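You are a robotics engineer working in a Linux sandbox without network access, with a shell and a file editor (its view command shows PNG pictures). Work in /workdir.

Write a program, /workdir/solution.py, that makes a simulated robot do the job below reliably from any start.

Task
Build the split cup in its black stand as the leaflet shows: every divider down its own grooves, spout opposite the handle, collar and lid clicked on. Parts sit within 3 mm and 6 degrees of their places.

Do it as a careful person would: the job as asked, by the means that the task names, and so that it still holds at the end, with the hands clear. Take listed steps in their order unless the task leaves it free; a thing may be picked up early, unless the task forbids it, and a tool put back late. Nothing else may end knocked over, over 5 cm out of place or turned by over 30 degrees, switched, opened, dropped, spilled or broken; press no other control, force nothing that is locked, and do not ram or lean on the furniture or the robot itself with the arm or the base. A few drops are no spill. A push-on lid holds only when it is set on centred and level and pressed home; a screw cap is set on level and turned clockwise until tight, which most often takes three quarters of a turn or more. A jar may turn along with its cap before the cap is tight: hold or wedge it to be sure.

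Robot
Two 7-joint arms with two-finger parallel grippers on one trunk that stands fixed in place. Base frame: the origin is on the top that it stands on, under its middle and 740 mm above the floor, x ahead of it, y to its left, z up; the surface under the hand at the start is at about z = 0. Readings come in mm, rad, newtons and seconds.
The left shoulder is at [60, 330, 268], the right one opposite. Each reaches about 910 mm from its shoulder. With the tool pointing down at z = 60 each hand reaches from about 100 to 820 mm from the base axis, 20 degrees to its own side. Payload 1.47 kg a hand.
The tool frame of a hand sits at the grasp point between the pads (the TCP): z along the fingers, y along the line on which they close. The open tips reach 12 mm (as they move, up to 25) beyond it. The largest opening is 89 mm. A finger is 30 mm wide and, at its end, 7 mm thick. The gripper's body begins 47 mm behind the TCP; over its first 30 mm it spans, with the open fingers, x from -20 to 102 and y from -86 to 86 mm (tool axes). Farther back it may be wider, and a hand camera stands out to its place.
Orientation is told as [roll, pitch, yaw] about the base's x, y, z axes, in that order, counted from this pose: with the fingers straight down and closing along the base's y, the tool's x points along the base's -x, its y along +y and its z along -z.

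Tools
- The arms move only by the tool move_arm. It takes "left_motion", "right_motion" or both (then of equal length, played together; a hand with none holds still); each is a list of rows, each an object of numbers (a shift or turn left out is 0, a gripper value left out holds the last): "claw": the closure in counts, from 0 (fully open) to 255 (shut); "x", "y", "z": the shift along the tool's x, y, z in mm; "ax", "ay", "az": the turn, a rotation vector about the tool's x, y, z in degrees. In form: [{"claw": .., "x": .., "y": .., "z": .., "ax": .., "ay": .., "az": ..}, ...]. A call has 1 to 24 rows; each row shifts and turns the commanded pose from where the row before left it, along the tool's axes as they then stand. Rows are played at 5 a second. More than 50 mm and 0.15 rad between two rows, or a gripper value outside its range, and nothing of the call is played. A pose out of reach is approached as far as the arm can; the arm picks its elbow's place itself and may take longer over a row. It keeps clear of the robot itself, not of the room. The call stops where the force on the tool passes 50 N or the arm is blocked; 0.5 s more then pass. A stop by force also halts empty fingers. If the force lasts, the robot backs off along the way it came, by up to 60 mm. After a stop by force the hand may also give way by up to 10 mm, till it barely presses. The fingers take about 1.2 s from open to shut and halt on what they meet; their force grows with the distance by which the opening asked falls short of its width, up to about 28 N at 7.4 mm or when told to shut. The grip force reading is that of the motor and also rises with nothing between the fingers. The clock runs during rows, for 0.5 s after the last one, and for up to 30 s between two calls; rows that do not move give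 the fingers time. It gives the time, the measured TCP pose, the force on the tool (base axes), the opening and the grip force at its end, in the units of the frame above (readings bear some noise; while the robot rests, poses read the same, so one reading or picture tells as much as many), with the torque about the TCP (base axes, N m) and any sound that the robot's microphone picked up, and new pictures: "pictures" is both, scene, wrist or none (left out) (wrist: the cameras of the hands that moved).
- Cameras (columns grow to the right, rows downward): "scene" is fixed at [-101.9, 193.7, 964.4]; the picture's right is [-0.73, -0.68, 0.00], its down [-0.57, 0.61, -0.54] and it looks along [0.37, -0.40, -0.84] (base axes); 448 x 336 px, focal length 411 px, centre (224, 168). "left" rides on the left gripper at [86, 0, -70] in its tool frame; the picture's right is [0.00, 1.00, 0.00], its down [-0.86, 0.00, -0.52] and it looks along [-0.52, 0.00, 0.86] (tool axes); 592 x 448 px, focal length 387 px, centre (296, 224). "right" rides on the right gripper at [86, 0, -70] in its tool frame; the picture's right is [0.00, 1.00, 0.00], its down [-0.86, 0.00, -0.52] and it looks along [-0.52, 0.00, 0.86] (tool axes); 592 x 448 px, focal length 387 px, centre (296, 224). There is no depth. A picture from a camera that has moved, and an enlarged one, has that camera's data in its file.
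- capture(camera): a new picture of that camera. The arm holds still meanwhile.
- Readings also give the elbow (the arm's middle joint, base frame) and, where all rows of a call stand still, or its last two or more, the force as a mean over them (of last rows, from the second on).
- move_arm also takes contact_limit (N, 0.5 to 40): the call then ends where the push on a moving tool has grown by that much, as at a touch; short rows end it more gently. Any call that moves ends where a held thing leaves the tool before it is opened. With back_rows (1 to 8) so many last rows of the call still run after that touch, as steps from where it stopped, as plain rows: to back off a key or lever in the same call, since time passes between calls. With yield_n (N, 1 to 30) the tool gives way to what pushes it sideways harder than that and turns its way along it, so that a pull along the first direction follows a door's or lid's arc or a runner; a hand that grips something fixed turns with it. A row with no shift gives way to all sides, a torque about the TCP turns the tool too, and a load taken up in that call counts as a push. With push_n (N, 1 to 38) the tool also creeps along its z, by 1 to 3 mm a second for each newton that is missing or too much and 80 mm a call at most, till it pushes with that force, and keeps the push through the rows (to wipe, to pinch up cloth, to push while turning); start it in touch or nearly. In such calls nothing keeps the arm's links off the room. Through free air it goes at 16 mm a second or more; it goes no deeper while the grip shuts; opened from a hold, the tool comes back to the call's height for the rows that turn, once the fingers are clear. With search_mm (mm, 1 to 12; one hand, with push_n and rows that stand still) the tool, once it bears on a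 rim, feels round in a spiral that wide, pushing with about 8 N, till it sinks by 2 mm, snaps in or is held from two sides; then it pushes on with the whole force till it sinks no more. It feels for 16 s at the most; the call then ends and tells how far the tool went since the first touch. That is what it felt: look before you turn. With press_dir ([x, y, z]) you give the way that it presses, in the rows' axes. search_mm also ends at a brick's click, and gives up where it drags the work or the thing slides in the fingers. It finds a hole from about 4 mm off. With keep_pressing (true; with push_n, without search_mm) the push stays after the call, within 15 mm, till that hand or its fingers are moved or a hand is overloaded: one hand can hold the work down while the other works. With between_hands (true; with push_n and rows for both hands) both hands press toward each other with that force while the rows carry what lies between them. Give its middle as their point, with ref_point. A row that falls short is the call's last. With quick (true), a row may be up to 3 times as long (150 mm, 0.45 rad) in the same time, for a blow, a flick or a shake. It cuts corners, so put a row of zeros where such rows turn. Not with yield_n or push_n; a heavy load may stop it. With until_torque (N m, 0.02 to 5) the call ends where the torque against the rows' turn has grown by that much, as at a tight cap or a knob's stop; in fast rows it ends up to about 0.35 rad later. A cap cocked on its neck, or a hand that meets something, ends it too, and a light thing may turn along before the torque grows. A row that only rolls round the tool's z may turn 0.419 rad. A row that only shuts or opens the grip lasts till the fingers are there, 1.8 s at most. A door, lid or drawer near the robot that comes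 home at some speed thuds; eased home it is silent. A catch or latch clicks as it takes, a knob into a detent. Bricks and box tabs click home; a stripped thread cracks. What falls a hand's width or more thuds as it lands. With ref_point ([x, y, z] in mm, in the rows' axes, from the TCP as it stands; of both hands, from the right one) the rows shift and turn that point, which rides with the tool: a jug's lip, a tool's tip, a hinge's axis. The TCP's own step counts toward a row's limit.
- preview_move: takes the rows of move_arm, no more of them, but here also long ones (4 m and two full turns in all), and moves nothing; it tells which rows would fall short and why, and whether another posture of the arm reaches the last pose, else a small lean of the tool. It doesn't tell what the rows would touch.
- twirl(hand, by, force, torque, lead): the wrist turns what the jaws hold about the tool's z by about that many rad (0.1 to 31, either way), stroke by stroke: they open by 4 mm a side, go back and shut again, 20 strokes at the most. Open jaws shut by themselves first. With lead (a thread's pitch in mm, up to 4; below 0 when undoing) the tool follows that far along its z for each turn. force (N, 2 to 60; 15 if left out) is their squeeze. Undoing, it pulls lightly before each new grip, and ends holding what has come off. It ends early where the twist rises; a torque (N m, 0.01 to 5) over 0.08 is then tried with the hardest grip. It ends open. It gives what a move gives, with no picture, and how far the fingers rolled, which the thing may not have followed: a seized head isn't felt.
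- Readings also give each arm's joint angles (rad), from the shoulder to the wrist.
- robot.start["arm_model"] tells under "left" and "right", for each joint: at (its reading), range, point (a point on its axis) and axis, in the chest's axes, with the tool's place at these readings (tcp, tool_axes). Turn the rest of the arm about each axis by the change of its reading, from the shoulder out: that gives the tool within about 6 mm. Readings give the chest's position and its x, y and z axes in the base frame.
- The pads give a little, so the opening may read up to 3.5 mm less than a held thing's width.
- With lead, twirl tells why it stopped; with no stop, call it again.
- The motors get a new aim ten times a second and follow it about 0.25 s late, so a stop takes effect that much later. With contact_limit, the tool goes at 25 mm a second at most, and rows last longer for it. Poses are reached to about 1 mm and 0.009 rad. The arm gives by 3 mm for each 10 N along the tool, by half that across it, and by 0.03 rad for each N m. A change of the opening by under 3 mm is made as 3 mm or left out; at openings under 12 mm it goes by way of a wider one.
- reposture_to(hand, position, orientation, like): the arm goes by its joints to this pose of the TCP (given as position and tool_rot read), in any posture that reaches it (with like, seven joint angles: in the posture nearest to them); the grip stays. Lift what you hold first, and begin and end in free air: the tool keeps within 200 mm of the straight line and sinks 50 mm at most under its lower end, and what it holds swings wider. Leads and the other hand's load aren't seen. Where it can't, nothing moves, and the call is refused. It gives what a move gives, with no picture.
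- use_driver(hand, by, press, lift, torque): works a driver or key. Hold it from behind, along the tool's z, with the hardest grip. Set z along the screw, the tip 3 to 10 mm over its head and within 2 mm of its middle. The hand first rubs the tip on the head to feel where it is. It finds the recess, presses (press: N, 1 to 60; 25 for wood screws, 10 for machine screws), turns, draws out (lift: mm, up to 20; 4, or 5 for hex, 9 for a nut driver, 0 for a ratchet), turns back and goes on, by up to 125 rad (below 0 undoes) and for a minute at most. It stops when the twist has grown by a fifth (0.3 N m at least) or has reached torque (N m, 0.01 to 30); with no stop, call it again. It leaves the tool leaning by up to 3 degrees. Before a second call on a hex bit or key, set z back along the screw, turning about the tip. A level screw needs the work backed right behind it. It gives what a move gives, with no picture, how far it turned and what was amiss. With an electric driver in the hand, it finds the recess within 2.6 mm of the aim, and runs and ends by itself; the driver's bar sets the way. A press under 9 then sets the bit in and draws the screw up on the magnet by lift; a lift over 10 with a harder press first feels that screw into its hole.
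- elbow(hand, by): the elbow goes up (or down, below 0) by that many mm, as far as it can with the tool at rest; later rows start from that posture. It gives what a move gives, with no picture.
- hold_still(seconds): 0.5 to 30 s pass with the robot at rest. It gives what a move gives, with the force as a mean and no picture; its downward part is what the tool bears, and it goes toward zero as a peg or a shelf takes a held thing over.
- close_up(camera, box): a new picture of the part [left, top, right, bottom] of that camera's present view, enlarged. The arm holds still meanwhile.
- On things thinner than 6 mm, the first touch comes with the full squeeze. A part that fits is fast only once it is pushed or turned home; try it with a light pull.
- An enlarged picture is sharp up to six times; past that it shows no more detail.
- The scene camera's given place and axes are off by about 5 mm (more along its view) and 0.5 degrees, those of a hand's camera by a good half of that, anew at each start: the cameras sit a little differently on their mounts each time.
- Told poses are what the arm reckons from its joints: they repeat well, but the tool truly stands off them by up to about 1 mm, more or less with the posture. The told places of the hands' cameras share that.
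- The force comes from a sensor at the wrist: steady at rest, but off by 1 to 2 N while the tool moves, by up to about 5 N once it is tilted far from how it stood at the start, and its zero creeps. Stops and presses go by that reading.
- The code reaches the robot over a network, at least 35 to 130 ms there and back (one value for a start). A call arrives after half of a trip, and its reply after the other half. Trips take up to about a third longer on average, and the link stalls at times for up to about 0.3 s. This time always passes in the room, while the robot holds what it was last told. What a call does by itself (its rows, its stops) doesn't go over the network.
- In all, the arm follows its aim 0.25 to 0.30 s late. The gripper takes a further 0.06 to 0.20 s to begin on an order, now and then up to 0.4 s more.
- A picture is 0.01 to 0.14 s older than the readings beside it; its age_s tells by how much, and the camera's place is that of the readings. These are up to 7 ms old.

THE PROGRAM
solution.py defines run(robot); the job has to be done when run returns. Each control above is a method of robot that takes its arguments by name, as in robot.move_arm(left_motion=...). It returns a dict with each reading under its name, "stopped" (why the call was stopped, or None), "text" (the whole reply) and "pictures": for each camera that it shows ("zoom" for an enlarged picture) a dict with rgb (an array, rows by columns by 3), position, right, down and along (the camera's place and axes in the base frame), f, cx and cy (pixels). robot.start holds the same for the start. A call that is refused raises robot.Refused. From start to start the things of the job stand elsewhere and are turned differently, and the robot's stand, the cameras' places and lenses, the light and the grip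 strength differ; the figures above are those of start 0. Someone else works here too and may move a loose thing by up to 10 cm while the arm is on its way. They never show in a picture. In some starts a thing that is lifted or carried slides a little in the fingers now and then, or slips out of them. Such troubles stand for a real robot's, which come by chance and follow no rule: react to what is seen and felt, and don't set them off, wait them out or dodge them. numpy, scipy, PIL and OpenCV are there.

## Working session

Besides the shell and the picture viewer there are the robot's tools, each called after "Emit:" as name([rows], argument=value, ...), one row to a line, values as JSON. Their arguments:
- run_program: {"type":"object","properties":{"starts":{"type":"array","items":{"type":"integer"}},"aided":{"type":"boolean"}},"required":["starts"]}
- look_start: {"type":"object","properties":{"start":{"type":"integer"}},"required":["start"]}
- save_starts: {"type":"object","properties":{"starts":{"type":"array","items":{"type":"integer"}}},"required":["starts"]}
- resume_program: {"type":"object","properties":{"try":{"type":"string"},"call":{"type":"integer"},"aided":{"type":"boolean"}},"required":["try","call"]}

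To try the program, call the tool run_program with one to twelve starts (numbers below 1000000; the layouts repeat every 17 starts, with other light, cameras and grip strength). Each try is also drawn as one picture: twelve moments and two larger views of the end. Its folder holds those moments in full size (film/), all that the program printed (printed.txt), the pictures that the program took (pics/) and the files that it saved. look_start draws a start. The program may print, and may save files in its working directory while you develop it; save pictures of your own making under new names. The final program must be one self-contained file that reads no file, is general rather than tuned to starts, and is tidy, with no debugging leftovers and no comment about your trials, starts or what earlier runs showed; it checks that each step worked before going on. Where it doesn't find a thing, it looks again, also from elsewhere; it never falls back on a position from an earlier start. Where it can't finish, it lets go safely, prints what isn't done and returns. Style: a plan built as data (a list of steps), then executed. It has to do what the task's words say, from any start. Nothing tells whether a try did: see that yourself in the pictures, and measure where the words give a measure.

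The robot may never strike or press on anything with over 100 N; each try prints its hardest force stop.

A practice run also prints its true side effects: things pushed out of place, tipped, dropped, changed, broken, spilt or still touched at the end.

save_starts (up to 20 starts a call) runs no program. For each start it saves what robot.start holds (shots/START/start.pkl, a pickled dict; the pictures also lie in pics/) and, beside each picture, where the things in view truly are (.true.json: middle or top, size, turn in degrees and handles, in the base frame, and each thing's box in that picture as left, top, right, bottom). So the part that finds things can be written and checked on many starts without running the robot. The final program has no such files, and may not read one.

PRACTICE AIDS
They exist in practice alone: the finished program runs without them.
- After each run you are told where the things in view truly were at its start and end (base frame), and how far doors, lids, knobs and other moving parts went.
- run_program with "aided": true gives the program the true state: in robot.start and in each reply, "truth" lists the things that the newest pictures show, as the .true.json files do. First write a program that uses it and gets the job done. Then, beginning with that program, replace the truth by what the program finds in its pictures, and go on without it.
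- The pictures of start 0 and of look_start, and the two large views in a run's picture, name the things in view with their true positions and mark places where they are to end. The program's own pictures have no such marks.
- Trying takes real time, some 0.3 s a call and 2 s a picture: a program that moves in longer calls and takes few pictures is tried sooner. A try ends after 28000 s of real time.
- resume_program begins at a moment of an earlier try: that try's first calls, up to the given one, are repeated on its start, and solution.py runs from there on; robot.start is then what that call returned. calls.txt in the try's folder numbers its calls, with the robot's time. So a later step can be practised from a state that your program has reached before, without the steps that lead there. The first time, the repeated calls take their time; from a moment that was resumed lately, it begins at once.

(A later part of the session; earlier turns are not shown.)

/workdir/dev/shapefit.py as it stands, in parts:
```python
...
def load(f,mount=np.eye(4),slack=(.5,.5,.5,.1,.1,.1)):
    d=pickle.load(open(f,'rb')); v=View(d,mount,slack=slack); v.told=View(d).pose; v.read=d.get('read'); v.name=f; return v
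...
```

```bash
cd /workdir && cat dev/kin.py dev/base.py dev/common.py dev/tab.py; cat solution.py | tail -60
```

```text
class Chain:
    def __init__(self, model, start):
        axes, origin = np.array(start['chest axes'], float).T, np.array(start['chest position'], float)
        self.at = np.array(model['at'])
        self.low, self.high = np.array(model['range']).T
        self.points = np.array(model['point']) @ axes.T + origin
        self.axes = np.array(model['axis']) @ axes.T
        self.axes /= np.linalg.norm(self.axes, axis=1)[:, None]
        self.tcp = axes @ model['tcp'] + origin
        self.tool = Rot.from_matrix(axes @ np.array(model['tool_axes']).T).as_matrix()
        self.sign = np.sign(self.axes[0, 2])
    def forward(self, q):
        q = np.atleast_2d(q); n = len(q)
        R, t = np.tile(np.eye(3), (n, 1, 1)), np.zeros((n, 3))
        P, A = np.empty((n, 7, 3)), np.empty((n, 7, 3))
        for j in range(7):
            P[:, j], A[:, j] = R @ self.points[j] + t, R @ self.axes[j]
            R = R @ Rot.from_rotvec(np.outer(q[:, j] - self.at[j], self.axes[j])).as_matrix()
            t = P[:, j] - R @ self.points[j]
        return R @ self.tcp + t, R @ self.tool, P, A
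    def inverse(self, p, R, swivel=0.0):
        p, R = np.atleast_2d(p), np.reshape(R, (-1, 3, 3)); n = len(p)
        w = p - 247 * R[:, :, 2] - self.points[0]
        q = np.tile([0, -0.2, swivel, 2.2, 0, 1.14, 0.0], (n, 1))
        q[:, 0] = self.sign * np.arctan2(w[:, 1], w[:, 0]) - swivel
        _, R1, _, A = self.forward(q)
        q[:, 6] = np.arctan2(np.sum(np.cross(R1[:, :, 1], R[:, :, 1]) * A[:, 6], 1), np.sum(R1[:, :, 1] * R[:, :, 1], 1))
        for it in range(30):
            p1, R1, P, A = self.forward(q)
            e = np.hstack([(p - p1) / 300, Rot.from_matrix(R @ R1.transpose(0, 2, 1)).as_rotvec()])
            J = np.concatenate([np.cross(A, p1[:, None] - P) / 300, A], 2).transpose(0, 2, 1)
            pull = np.zeros((n, 7))
            if it < 22:
                pull[:, 2], pull[:, 4] = 0.5 * (swivel - q[:, 2]), -0.15 * q[:, 4]
            rest = e - (J @ pull[..., None])[..., 0]
            dq = pull + (J.transpose(0, 2, 1) @ np.linalg.solve(J @ J.transpose(0, 2, 1) + 1e-3 * np.eye(6), rest[..., None]))[..., 0]
            q += dq * np.minimum(1, 0.5 / (np.abs(dq).max(1, keepdims=True) + 1e-9))
            q[:, :6] = np.clip(q[:, :6], self.low[:6] + 0.03, self.high[:6] - 0.03)
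        q[:, 6] = (q[:, 6] + np.pi) % (2 * np.pi) - np.pi
        return q, (np.linalg.norm(e, axis=1) < 2e-3) & (np.abs(q[:, 6]) < self.high[6] - 0.03)

def jump(s, p, R):
    if not hasattr(s, 'chain'): s.chain = Chain(s.robot.start['arm_model'][s.side], s.robot.start)
    q, ok = s.chain.inverse(np.array(p, float), R)
    try:
        r = s.robot.reposture_to(hand=s.side, position=[float(v) for v in p], orientation=[float(v) for v in Rot.from_matrix(R @ R0).as_euler('xyz')], like=[float(v) for v in q[0]])
    except s.robot.Refused as e:
        print('REFUSED', s.side, np.round(p), ok, np.round(q, 2), e); return False
    s.note(r)
    print(s.side, 'jump', ok, np.round(p), 'err', np.round(s.p - p, 2), np.round(np.degrees(Rot.from_matrix(s.R @ R.T).as_rotvec()), 2), 'dq', np.round(np.array(r[s.side + '_joint angles']) - q[0], 2), r['stopped'], r['time_s'])
    return True
def jview(s, target, dist, yaw, pitch=0):
    R = down(yaw, pitch)
    return s.jump(np.array(target, float) - R @ CAMDIR * dist - R @ CAM, R)
Arm.jump, Arm.jview = jump, jview
def zoom(robot, side, name, z, u=296, v=224):
    keep(name, robot.close_up(camera=side, box=[u - 296 / z, v - 224 / z, u + 296 / z, v + 224 / z]))
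import math, pickle, time
import numpy as np, cv2
from scipy.spatial.transform import Rotation as Rot

R0 = np.diag([-1.0, 1.0, -1.0])
def rz(a): return Rot.from_euler('z', a, degrees=True).as_matrix()
def ry(a): return Rot.from_euler('y', a, degrees=True).as_matrix()
def rx(a): return Rot.from_euler('x', a, degrees=True).as_matrix()
def down(yaw=0, pitch=0): return rz(yaw) @ ry(pitch) @ R0
CAM = np.array([86., 0, -70]); CAMDIR = np.array([-0.5176, 0, 0.8556])

class Arm:
    def __init__(s, robot, side):
        s.robot, s.side = robot, side
        s.note(robot.start); s.sync()
    def note(s, r):
        s.r = r
        s.p = np.array(r[s.side + '_position'], float)
        s.R = Rot.from_euler('xyz', r[s.side + '_tool_rot']).as_matrix() @ R0
        s.f = np.array(r[s.side + '_force']); s.w = r[s.side + '_width']
    def sync(s): s.cp, s.cR = s.p.copy(), s.R.copy()
    def rows(s, p, R, step=45, ang=0.14):
        p = np.array(p, float)
        rv = Rot.from_matrix(s.cR.T @ R).as_rotvec()
        n = max(1, math.ceil(np.linalg.norm(p - s.cp) / step), math.ceil(np.linalg.norm(rv) / ang))
        out = []; Rk = s.cR
        for k in range(n):
            d = Rk.T @ (p - s.cp) / n; a = np.degrees(rv / n)
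            out.append(dict(x=d[0], y=d[1], z=d[2], ax=a[0], ay=a[1], az=a[2]))
            Rk = Rk @ Rot.from_rotvec(rv / n).as_matrix()
        return [{k: float(v) for k, v in r.items()} for r in out]
    def call(s, rows, **kw):
        r = s.robot.move_arm(**{s.side + '_motion': rows}, **kw); s.note(r); return r
    def go(s, p=None, R=None, step=45, ang=0.14, claw=None, **kw):
        s.sync()
        p = s.cp if p is None else np.array(p, float); R = s.cR if R is None else R
        rows = s.rows(p, R, step, ang)
        if claw is not None: rows[0]['claw'] = claw
        for i in range(0, len(rows), 24):
            r = s.call(rows[i:i + 24], **kw)
            if r['stopped']: break
        print(s.side, 'go', np.round(p, 1), 'err', np.round(s.p - p, 2), np.round(np.degrees(Rot.from_matrix(s.R @ R.T).as_rotvec()), 2), 'f', s.f, 'w', s.w, 'stop', r['stopped'], 't', r['time_s'], r[s.side+'_joint angles'])
        return r
    def view(s, target, dist, yaw, pitch=0):
        R = down(yaw, pitch)
        return s.go(np.array(target, float) - R @ CAMDIR * dist - R @ CAM, R)
    def claw(s, c):
        r = s.call([dict(claw=c)]); print('claw', c, s.w, r[s.side + '_finger_force'], s.f); return r

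def keep(name, r):
    for k, p in r['pictures'].items():
        pickle.dump(dict(p, truth=r.get('truth'), read={a: b for a, b in r.items() if a not in ('pictures', 'truth')}), open(name + '.pkl', 'wb'))
        cv2.imwrite(name + '.png', p['rgb'][:, :, ::-1])
import os
os.environ['OMP_NUM_THREADS']=os.environ['OPENBLAS_NUM_THREADS']='1'
import pickle,glob,sys,json,time
for f in sorted(glob.glob('/workdir/src/*.py')): exec(compile(open(f).read(),f,'exec'))
sys.path.insert(0,'/workdir/dev')
from mont import mont
np.set_printoptions(precision=2,suppress=True,linewidth=200)
R='/workdir/runs/'
def tool(read,side): return frame(Rotation.from_euler('xyz',read[side+'_tool_rot']).as_matrix()@np.diag([-1.,1,-1]),read[side+'_position'])
def draw(view,bodies,up=1):
    im=cv2.resize(view.rgb[:,:,::-1].astype(np.uint8),None,fx=up,fy=up,interpolation=cv2.INTER_CUBIC)
    for b in bodies:
        t=Trace(b,view,bodies,.6)
        if len(t.points):
            g,tr=t.match(.3); ok=(tr>.05)&(np.abs(g)<max(.35*t.scale,.9))
            for p,o in zip((t.pixels+.5)*up-.5,ok): cv2.circle(im,tuple(int(round(v*16)) for v in p),16,(0,200,0) if o else (0,0,255),-1,cv2.LINE_AA,4)
    return im
import json,pickle,sys
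for s in map(int,sys.argv[1:]):
    t=json.load(open(f'shots/{s}/pics/000_scene.true.json'))['things']
    d=pickle.load(open(f'shots/{s}/start.pkl','rb'))
    print('==',s,d['left_position'],d['right_position'],d['pictures']['scene']['position'],d['pictures']['scene']['f'], d['left_joint angles'], d['right_joint angles'])
    for x in t:
        if 'size' not in x: print('  ??',x); continue
        if x['name']=='cup divider': continue
        print('  ',x['name'],x['centre'],x['yaw'],x['tilt'],x['foot_top_z'])
            R = R @ Rot.from_rotvec(np.outer(q[:, j] - self.at[j], self.axes[j])).as_matrix()
            t = P[:, j] - R @ self.points[j]
        return R @ self.tcp + t, R @ self.tool, P, A
    def inverse(self, p, R, swivel=0.0):
        p, R = np.atleast_2d(p), np.reshape(R, (-1, 3, 3)); n = len(p)
        w = p - 247 * R[:, :, 2] - self.points[0]
        q = np.tile([0, -0.2, swivel, 2.2, 0, 1.14, 0.0], (n, 1))
        q[:, 0] = self.sign * np.arctan2(w[:, 1], w[:, 0]) - swivel
        _, R1, _, A = self.forward(q)
        q[:, 6] = np.arctan2(np.sum(np.cross(R1[:, :, 1], R[:, :, 1]) * A[:, 6], 1), np.sum(R1[:, :, 1] * R[:, :, 1], 1))
        for it in range(30):
            p1, R1, P, A = self.forward(q)
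            e = np.hstack([(p - p1) / 300, Rot.from_matrix(R @ R1.transpose(0, 2, 1)).as_rotvec()])
            J = np.concatenate([np.cross(A, p1[:, None] - P) / 300, A], 2).transpose(0, 2, 1)
            pull = np.zeros((n, 7))
            if it < 22:
                pull[:, 2], pull[:, 4] = 0.5 * (swivel - q[:, 2]), -0.15 * q[:, 4]
            rest = e - (J @ pull[..., None])[..., 0]
            dq = pull + (J.transpose(0, 2, 1) @ np.linalg.solve(J @ J.transpose(0, 2, 1) + 1e-3 * np.eye(6), rest[..., None]))[..., 0]
            q += dq * np.minimum(1, 0.5 / (np.abs(dq).max(1, keepdims=True) + 1e-9))
            q[:, :6] = np.clip(q[:, :6], self.low[:6] + 0.03, self.high[:6] - 0.03)
        q[:, 6] = (q[:, 6] + np.pi) % (2 * np.pi) - np.pi
        return q, (np.linalg.norm(e, axis=1) < 2e-3) & (np.abs(q[:, 6]) < self.high[6] - 0.03)

def jump(s, p, R):
    if not hasattr(s, 'chain'): s.chain = Chain(s.robot.start['arm_model'][s.side], s.robot.start)
    q, ok = s.chain.inverse(np.array(p, float), R)
    try:
        r = s.robot.reposture_to(hand=s.side, position=[float(v) for v in p], orientation=[float(v) for v in Rot.from_matrix(R @ R0).as_euler('xyz')], like=[float(v) for v in q[0]])
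    except s.robot.Refused as e:
        print('REFUSED', s.side, np.round(p), ok, np.round(q, 2), e); return False
    s.note(r)
    if r['stopped']: print(s.side, 'jump', ok, np.round(p), 'err', np.round(s.p - p, 2), np.round(np.degrees(Rot.from_matrix(s.R @ R.T).as_rotvec()), 2), 'dq', np.round(np.array(r[s.side + '_joint angles']) - q[0], 2), r['stopped'], r['time_s'])
    return True
def jview(s, target, dist, yaw, pitch=0):
    R = down(yaw, pitch)
    return s.jump(np.array(target, float) - R @ CAMDIR * dist - R @ CAM, R)
Arm.jump, Arm.jview = jump, jview
def zoom(robot, side, name, z, u=296, v=224):
    keep(name, robot.close_up(camera=side, box=[u - 296 / z, v - 224 / z, u + 296 / z, v + 224 / z]))
def snap(robot, A, name, z=None):
    r = robot.capture(camera=A.side) if z is None else robot.close_up(camera=A.side, box=[296 - 296 / z, 224 - 224 / z, 296 + 296 / z, 224 + 224 / z])
    keep(name, dict(A.r, pictures=r['pictures'], truth=r.get('truth')))
def run(robot):
    L, Rr = Arm(robot, 'left'), Arm(robot, 'right')
    def park(A):
        s = 1 if A is L else -1
        A.jump([160, s * 620, 350], down(180 + s * 70))
    park(L); park(Rr)
    for A, s in ((L, 1), (Rr, -1)):
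        for k, az in enumerate((45, 0, -45)):
            R = down(180 + s * az * 0.5, 25)
            eye = np.array([60, s * 330, 560]) + rz(s * az) @ [360, 0, 0]
            A.jump(eye - R @ CAM, R)
            snap(robot, A, f'sv_{A.side}{k}')
        park(A)
    if abs(robot.start['left_position'][0] - 390.6) < .3:
        Rr.jview([357, -208, 15], 200, 180, 0)
        for k, d in enumerate([{}, {}] + [dict(x=.25)] * 5 + [dict(x=-.25)] * 3 + [dict(y=.25)] * 5 + [dict(y=-.25)] * 3 + [dict(z=2), dict(z=2), dict(z=2, y=.3), dict(z=2, y=-.3), dict(z=2, x=.3), dict(z=2, x=-.3), dict(z=1), dict(z=1), {}, dict(z=-5), dict(z=5), {}]):
            r = Rr.call([dict(d, claw=0)]); snap(robot, Rr, f'step{k:02d}', 1.5)
```

View /workdir/start0/pics/000_scene.png

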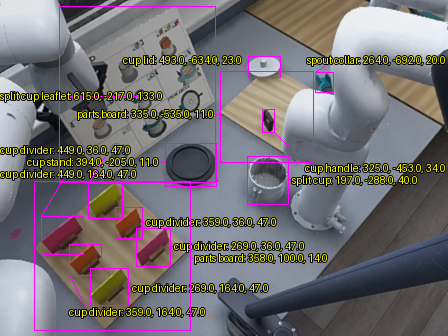

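```bash
cd /workdir && ls runs/006_start15 runs/004_start15 runs/003_start15 runs/005_start15 | head -200 | tr '\n' ' '; cat dev/mont.py; python3 - <<'E'
import pickle,json
d=pickle.load(open('shots/0/start.pkl','rb'))
print({k:v for k,v in d.items() if k not in('pictures','text')})
print(open('shots/0/pics/000_scene.true.json').read()[:3000])
E
```

```text
runs/003_start15: calls.txt collar_sidez.pkl collar_sidez.png collar_top.pkl collar_top.png collar_topz.pkl collar_topz.png comb_sidez.pkl comb_sidez.png comb_top.pkl comb_top.png comb_topz.pkl comb_topz.png cup_sidez.pkl cup_sidez.png cup_top.pkl cup_top.png cup_topz.pkl cup_topz.png film film.png handle_sidez.pkl handle_sidez.png handle_top.pkl handle_top.png handle_topz.pkl handle_topz.png leaf.pkl leaf.png leaf00.pkl leaf00.png leaf01.pkl leaf01.png leaf02.pkl leaf02.png leaf10.pkl leaf10.png leaf11.pkl leaf11.png leaf12.pkl leaf12.png leaf20.pkl leaf20.png leaf21.pkl leaf21.png leaf22.pkl leaf22.png lid_sidez.pkl lid_sidez.png lid_top.pkl lid_top.png lid_topz.pkl lid_topz.png pics printed.txt solution.py stand_sidez.pkl stand_sidez.png stand_top.pkl stand_top.png stand_topz.pkl stand_topz.png  runs/004_start15: calls.txt collar0.pkl collar0.png collar1.pkl collar1.png collar2.pkl collar2.png collar3.pkl collar3.png collar4.pkl collar4.png collar5.pkl collar5.png cup0.pkl cup0.png cup1.pkl cup1.png cup2.pkl cup2.png cup3.pkl cup3.png cup4.pkl cup4.png cup5.pkl cup5.png cup6.pkl cup6.png film film.png finger0.pkl finger0.png finger128.pkl finger128.png finger200.pkl finger200.png finger255.pkl finger255.png pics printed.txt slot0.pkl slot0.png slot1.pkl slot1.png slot2.pkl slot2.png solution.py spout0.pkl spout0.png spout1.pkl spout1.png spout2.pkl spout2.png stand0.pkl stand0.png stand1.pkl stand1.png stand2.pkl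 stand2.png stand3.pkl stand3.png stand4.pkl stand4.png stand5.pkl stand5.png stand6.pkl stand6.png  runs/005_start15: calls.txt comb1.pkl comb1.png comb2.pkl comb2.png comb3.pkl comb3.png film film.png handle0.pkl handle0.png handle1.pkl handle1.png handle2.pkl handle2.png handle3.pkl handle3.png handle4.pkl handle4.png handle5.pkl handle5.png held_collar0.pkl held_collar0.png held_collar1.pkl held_collar1.png held_collar2.pkl held_collar2.png held_comb0.pkl held_comb0.png held_comb1.pkl held_comb1.png held_comb2.pkl held_comb2.png held_handle0.pkl held_handle0.png held_handle1.pkl held_handle1.png held_handle2.pkl held_handle2.png held_lid0.pkl held_lid0.png held_lid1.pkl held_lid1.png held_lid2.pkl held_lid2.png held_orange0.pkl held_orange0.png held_orange1.pkl held_orange1.png held_pink0.pkl held_pink0.png held_pink1.pkl held_pink1.png held_yellow0.pkl held_yellow0.png held_yellow1.pkl held_yellow1.png lid0.pkl lid0.png lid1.pkl lid1.png lid2.pkl lid2.png lid3.pkl lid3.png own_collar.pkl own_collar.png import sys, cv2, numpy as np
def mont(out, files, cols, rot=False, scale=1.0):
    ims=[cv2.imread(f) if isinstance(f,str) else f for f in files]
    if rot: ims=[i[::-1,::-1] for i in ims]
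    h=max(i.shape[0] for i in ims); w=max(i.shape[1] for i in ims)
    rows=(len(ims)+cols-1)//cols
    W=np.zeros((rows*h,cols*w,3),np.uint8)
    for k,i in enumerate(ims): W[k//cols*h:k//cols*h+i.shape[0],k%cols*w:k%cols*w+i.shape[1]]=i
    if scale!=1: W=cv2.resize(W,None,fx=scale,fy=scale,interpolation=cv2.INTER_AREA if scale<1 else cv2.INTER_CUBIC)
    cv2.imwrite(out,W)
if __name__=='__main__':
    mont(sys.argv[1],sys.argv[5:],int(sys.argv[2]),sys.argv[3]=='r',float(sys.argv[4]))
{'stopped': None, 'time_s': 0.0, 'left_position': [462.7, 3.1, 345.5], 'left_tool_rot': [0.0, -0.001, 0.0], 'left_force': [0.0, 0.0, 0.0], 'left_wrist_torque': [0.0, 0.0, 0.0], 'left_width': 89.0, 'left_finger_force': 0.0, 'left_joint angles': [0.48, 0.148, 0.225, 1.529, -0.033, 1.468, -2.436], 'left_elbow': [137.9, 276.0, 549.9], 'right_position': [205.1, -703.4, 263.5], 'right_tool_rot': [0.0, 0.0, 0.0], 'right_force': [0.0, 0.0, 0.0], 'right_wrist_torque': [0.0, 0.0, 0.0], 'right_width': 89.0, 'right_finger_force': 0.0, 'right_joint angles': [-1.196, -0.253, -0.003, 2.201, -0.002, 1.192, 1.941], 'right_elbow': [52.1, -308.9, 564.9], 'chest position': [0.1, -0.0, 268.0], 'chest axes': [[1.0, 0.0004, 0.0], [-0.0004, 1.0, 0.0], [0.0, 0.0, 1.0]], 'arm_model': {'left': {'at': [0.48014, 0.14783, 0.22427, 1.52943, -0.03281, 1.46817, -2.43596], 'range': [[-3.05433, 3.05433], [-2.02458, 2.05949], [-3.05433, 3.05433], [-0.05236, 3.15905], [-3.05433, 3.05433], [-1.65806, 3.10669], [-3.05433, 3.05433]], 'point': [[60.0, 330.0, 0.0], [60.0, 330.0, 0.0], [98.3, 310.1, 289.8], [137.8, 276.3, 282.3], [404.9, 52.2, 324.2], [404.9, 52.2, 324.2], [462.7, 2.9, 227.2]], 'axis': [[0.0, 0.0, -1.0], [0.462, 0.8869, 0.0], [-0.1307, 0.0681, -0.9891], [0.6455, 0.7631, -0.0328], [-0.7573, 0.645, 0.1026], [0.6484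, 0.7613, -0.0001], [0.0002, -0.0001, 1.0]], 'slides': [False, False, False, False, False, False, False], 'tcp': [462.7, 2.9, 77.4], 'tool_axes': [[-1.0, -0.0002, 0.0002], [-0.0002, 1.0, 0.0001], [-0.0002, 0.0001, -1.0]]}, 'right': {'at': [-1.19607, -0.25237, -0.00419, 2.20156, -0.00122, 1.19189, 1.9415], 'range': [[-3.05433, 3.05433], [-2.02458, 2.05949], [-3.05433, 3.05433], [-0.05236, 3.15905], [-3.05433, 3.05433], [-1.65806, 3.10669], [-3.05433, 3.05433]], 'point': [[60.0, -330.0, 0.0], [60.0, -330.0, 0.0], [33.2, -261.9, 283.8], [51.6, -309.3, 296.9], [177.3, -632.6, 242.3], [177.3, -632.6, 242.3], [204.9, -703.5, 145.3]], 'axis': [[0.0, 0.0, 1.0], [0.9306, 0.366, 0.0], [-0.0914, 0.2324, 0.9683], [0.9321, 0.3621, 0.0011], [0.3369, -0.866, -0.3695], [0.932, 0.3626, -0.0001], [0.0, -0.0004, -1.0]], 'slides': [False, False, False, False, False, False, False], 'tcp': [204.9, -703.6, -4.4], 'tool_axes': [[-1.0, -0.0003, 0.0], [-0.0003, 1.0, -0.0004], [0.0, -0.0004, -1.0]]}}}
{"time_s": 0.0, "things": [{"name": "cup stand", "centre": [394.0, -205.0, 11.0], "size": [140.0, 140.0, 22.0], "yaw": -26.0, "tilt": 0, "foot_top_z": [0.0, 22.0], "box": [165, 143, 216, 186]}, {"name": "split cup", "centre": [197.0, -288.0, 40.0], "size": [106.0, 101.0, 80.0], "yaw": 101.0, "tilt": 0, "foot_top_z": [0.0, 80.0], "box": [247, 156, 288, 204]}, {"name": "cup divider", "centre": [449.0, 164.0, 47.0], "size": [89.0, 3.0, 75.0], "yaw": -90.0, "tilt": 1, "foot_top_z": [9.0, 84.0], "box": [41, 216, 83, 254]}, {"name": "cup divider", "centre": [269.0, 36.0, 47.0], "size": [89.0, 3.0, 75.0], "yaw": -90.0, "tilt": 1, "foot_top_z": [9.0, 84.0], "box": [136, 228, 170, 266]}, {"name": "cup divider", "centre": [269.0, 164.0, 47.0], "size": [81.0, 3.0, 75.0], "yaw": -90.0, "tilt": 1, "foot_top_z": [9.0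, 84.0], "box": [90, 268, 128, 305]}, {"name": "cup divider", "centre": [449.0, 36.0, 47.0], "size": [81.0, 3.0, 75.0], "yaw": -90.0, "tilt": 1, "foot_top_z": [9.0, 84.0], "box": [88, 183, 122, 218]}, {"name": "cup divider", "centre": [359.0, 36.0, 47.0], "size": [63.0, 3.0, 75.0], "yaw": -90.0, "tilt": 1, "foot_top_z": [9.0, 84.0], "box": [115, 207, 142, 238]}, {"name": "cup divider", "centre": [359.0, 164.0, 47.0], "size": [63.0, 3.0, 75.0], "yaw": -90.0, "tilt": 1, "foot_top_z": [9.0, 84.0], "box": [69, 244, 101, 275]}, {"name": "cup handle", "centre": [325.0, -453.0, 34.0], "size": [46.0, 14.0, 50.0], "yaw": 157.0, "tilt": 0, "foot_top_z": [9.0, 59.0], "box": [262, 109, 274, 132]}, {"name": "spout comb", "centre": [220.0, -453.0, 26.0], "size": [3.0, 31.0, 34.0], "yaw": 4.0, "tilt": 0, "foot_top_z": [9.0, 43.0]}, {"name": "spout collar", "centre": [264.0, -692.0, 20.0], "size": [140.0, 103.0, 29.0], "yaw": 156.0, "tilt": 7, "foot_top_z": [-3.0, 44.0], "box": [315, 72, 333, 92]}, {"name": "cup lid", "centre": [493.0, -634.0, 23.0], "size": [105.0, 105.0, 32.0], "yaw": 32.0, "tilt": 10, "foot_top_z": [-4.0, 51.0], "box": [248, 56, 280, 77]}, {"name": "parts board", "centre": [335.0, -535.0, 11.0], "size": [260.0, 280.0, 21.0], "yaw": -86.0, "tilt": 0, "foot_top_z": [0.0, 21.0], "box": [220, 71, 313, 162]}, {"name": "parts board", "centre": [358.0, 100.0, 14.0], "size": [260.0, 280.0, 27.0], "yaw": -90.0, "tilt": 0, "foot_top_z": [0.0, 27.0], "box": [34, 181, 190, 330]}, {"name": "split cup leaflet", "centre": [615.0, -217.0, 133.0], "size": [420.0, 193.0, 265.0], "yaw": -93.0, "tilt": 0, "foot_top_z": [0.0, 265.0], "box": [59, 6, 215, 182]}]}
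```

```bash
cd /workdir && ls runs/005_start15 | grep own | tr '\n' ' '; python3 dev/mont.py /tmp/a.png 3 n 0.8 runs/003_start15/leaf.png runs/005_start15/own_{collar,comb,handle,lid,pink}.png runs/004_start15/cup1.png runs/004_start15/spout1.png runs/004_start15/slot1.png
```

```text
own_collar.pkl own_collar.png own_comb.pkl own_comb.png own_handle.pkl own_handle.png own_lid.pkl own_lid.png own_orange.pkl own_orange.png own_pink.pkl own_pink.png own_yellow.pkl own_yellow.png 
```

View /tmp/a.png

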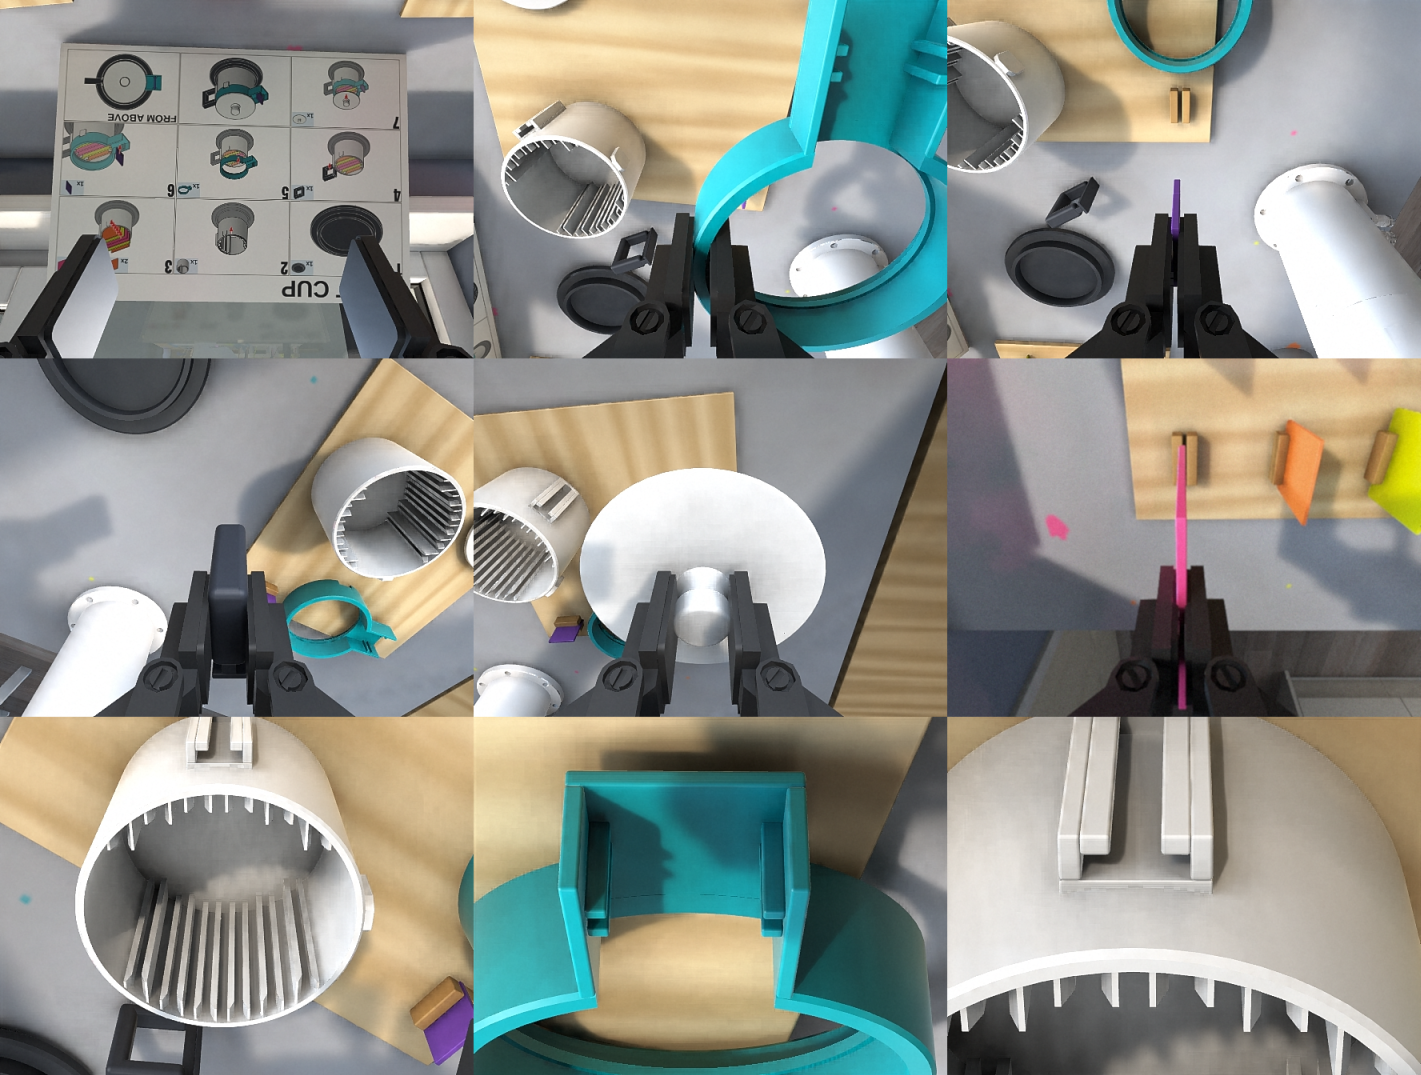

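```bash
cd /workdir && ls runs/005_start15/film runs/005_start15/pics | head -40 | tr '\n' ' '; python3 dev/mont.py /tmp/a.png 3 n 0.8 runs/005_start15/held_collar0.png runs/005_start15/held_lid1.png runs/005_start15/held_pink0.png $(ls runs/005_start15/film/* | sed -n '3p;6p;9p'); sed -n 1,12p runs/005_start15/calls.txt | cut -c1-250
```

```text
runs/005_start15/film: 00_0s.png 01_17s.png 02_37s.png 03_55s.png 04_74s.png 05_92s.png 06_110s.png 07_130s.png 08_153s.png 09_182s.png 10_216s.png 11_248s.png  runs/005_start15/pics: 000_left.json 000_left.png 000_right.json 000_right.png 000_scene.json 000_scene.png 005_zoom.json 005_zoom.png 008_zoom.json 008_zoom.png 010_zoom.json 010_zoom.png 013_zoom.json 013_zoom.png 015_zoom.json 015_zoom.png 018_zoom.json 018_zoom.png 021_zoom.json 021_zoom.png 023_zoom.json 023_zoom.png 026_zoom.json 026_zoom.png 029_zoom.json 1 1.9 s reposture_to
2 5.1 s reposture_to
3 8.2 s reposture_to
4 8.3 s close_up
5 10.6 s reposture_to
6 10.7 s close_up
7 12.7 s reposture_to
8 12.8 s close_up
9 17.0 s reposture_to
10 17.1 s close_up
11 21.9 s reposture_to
12 22.0 s close_up
```

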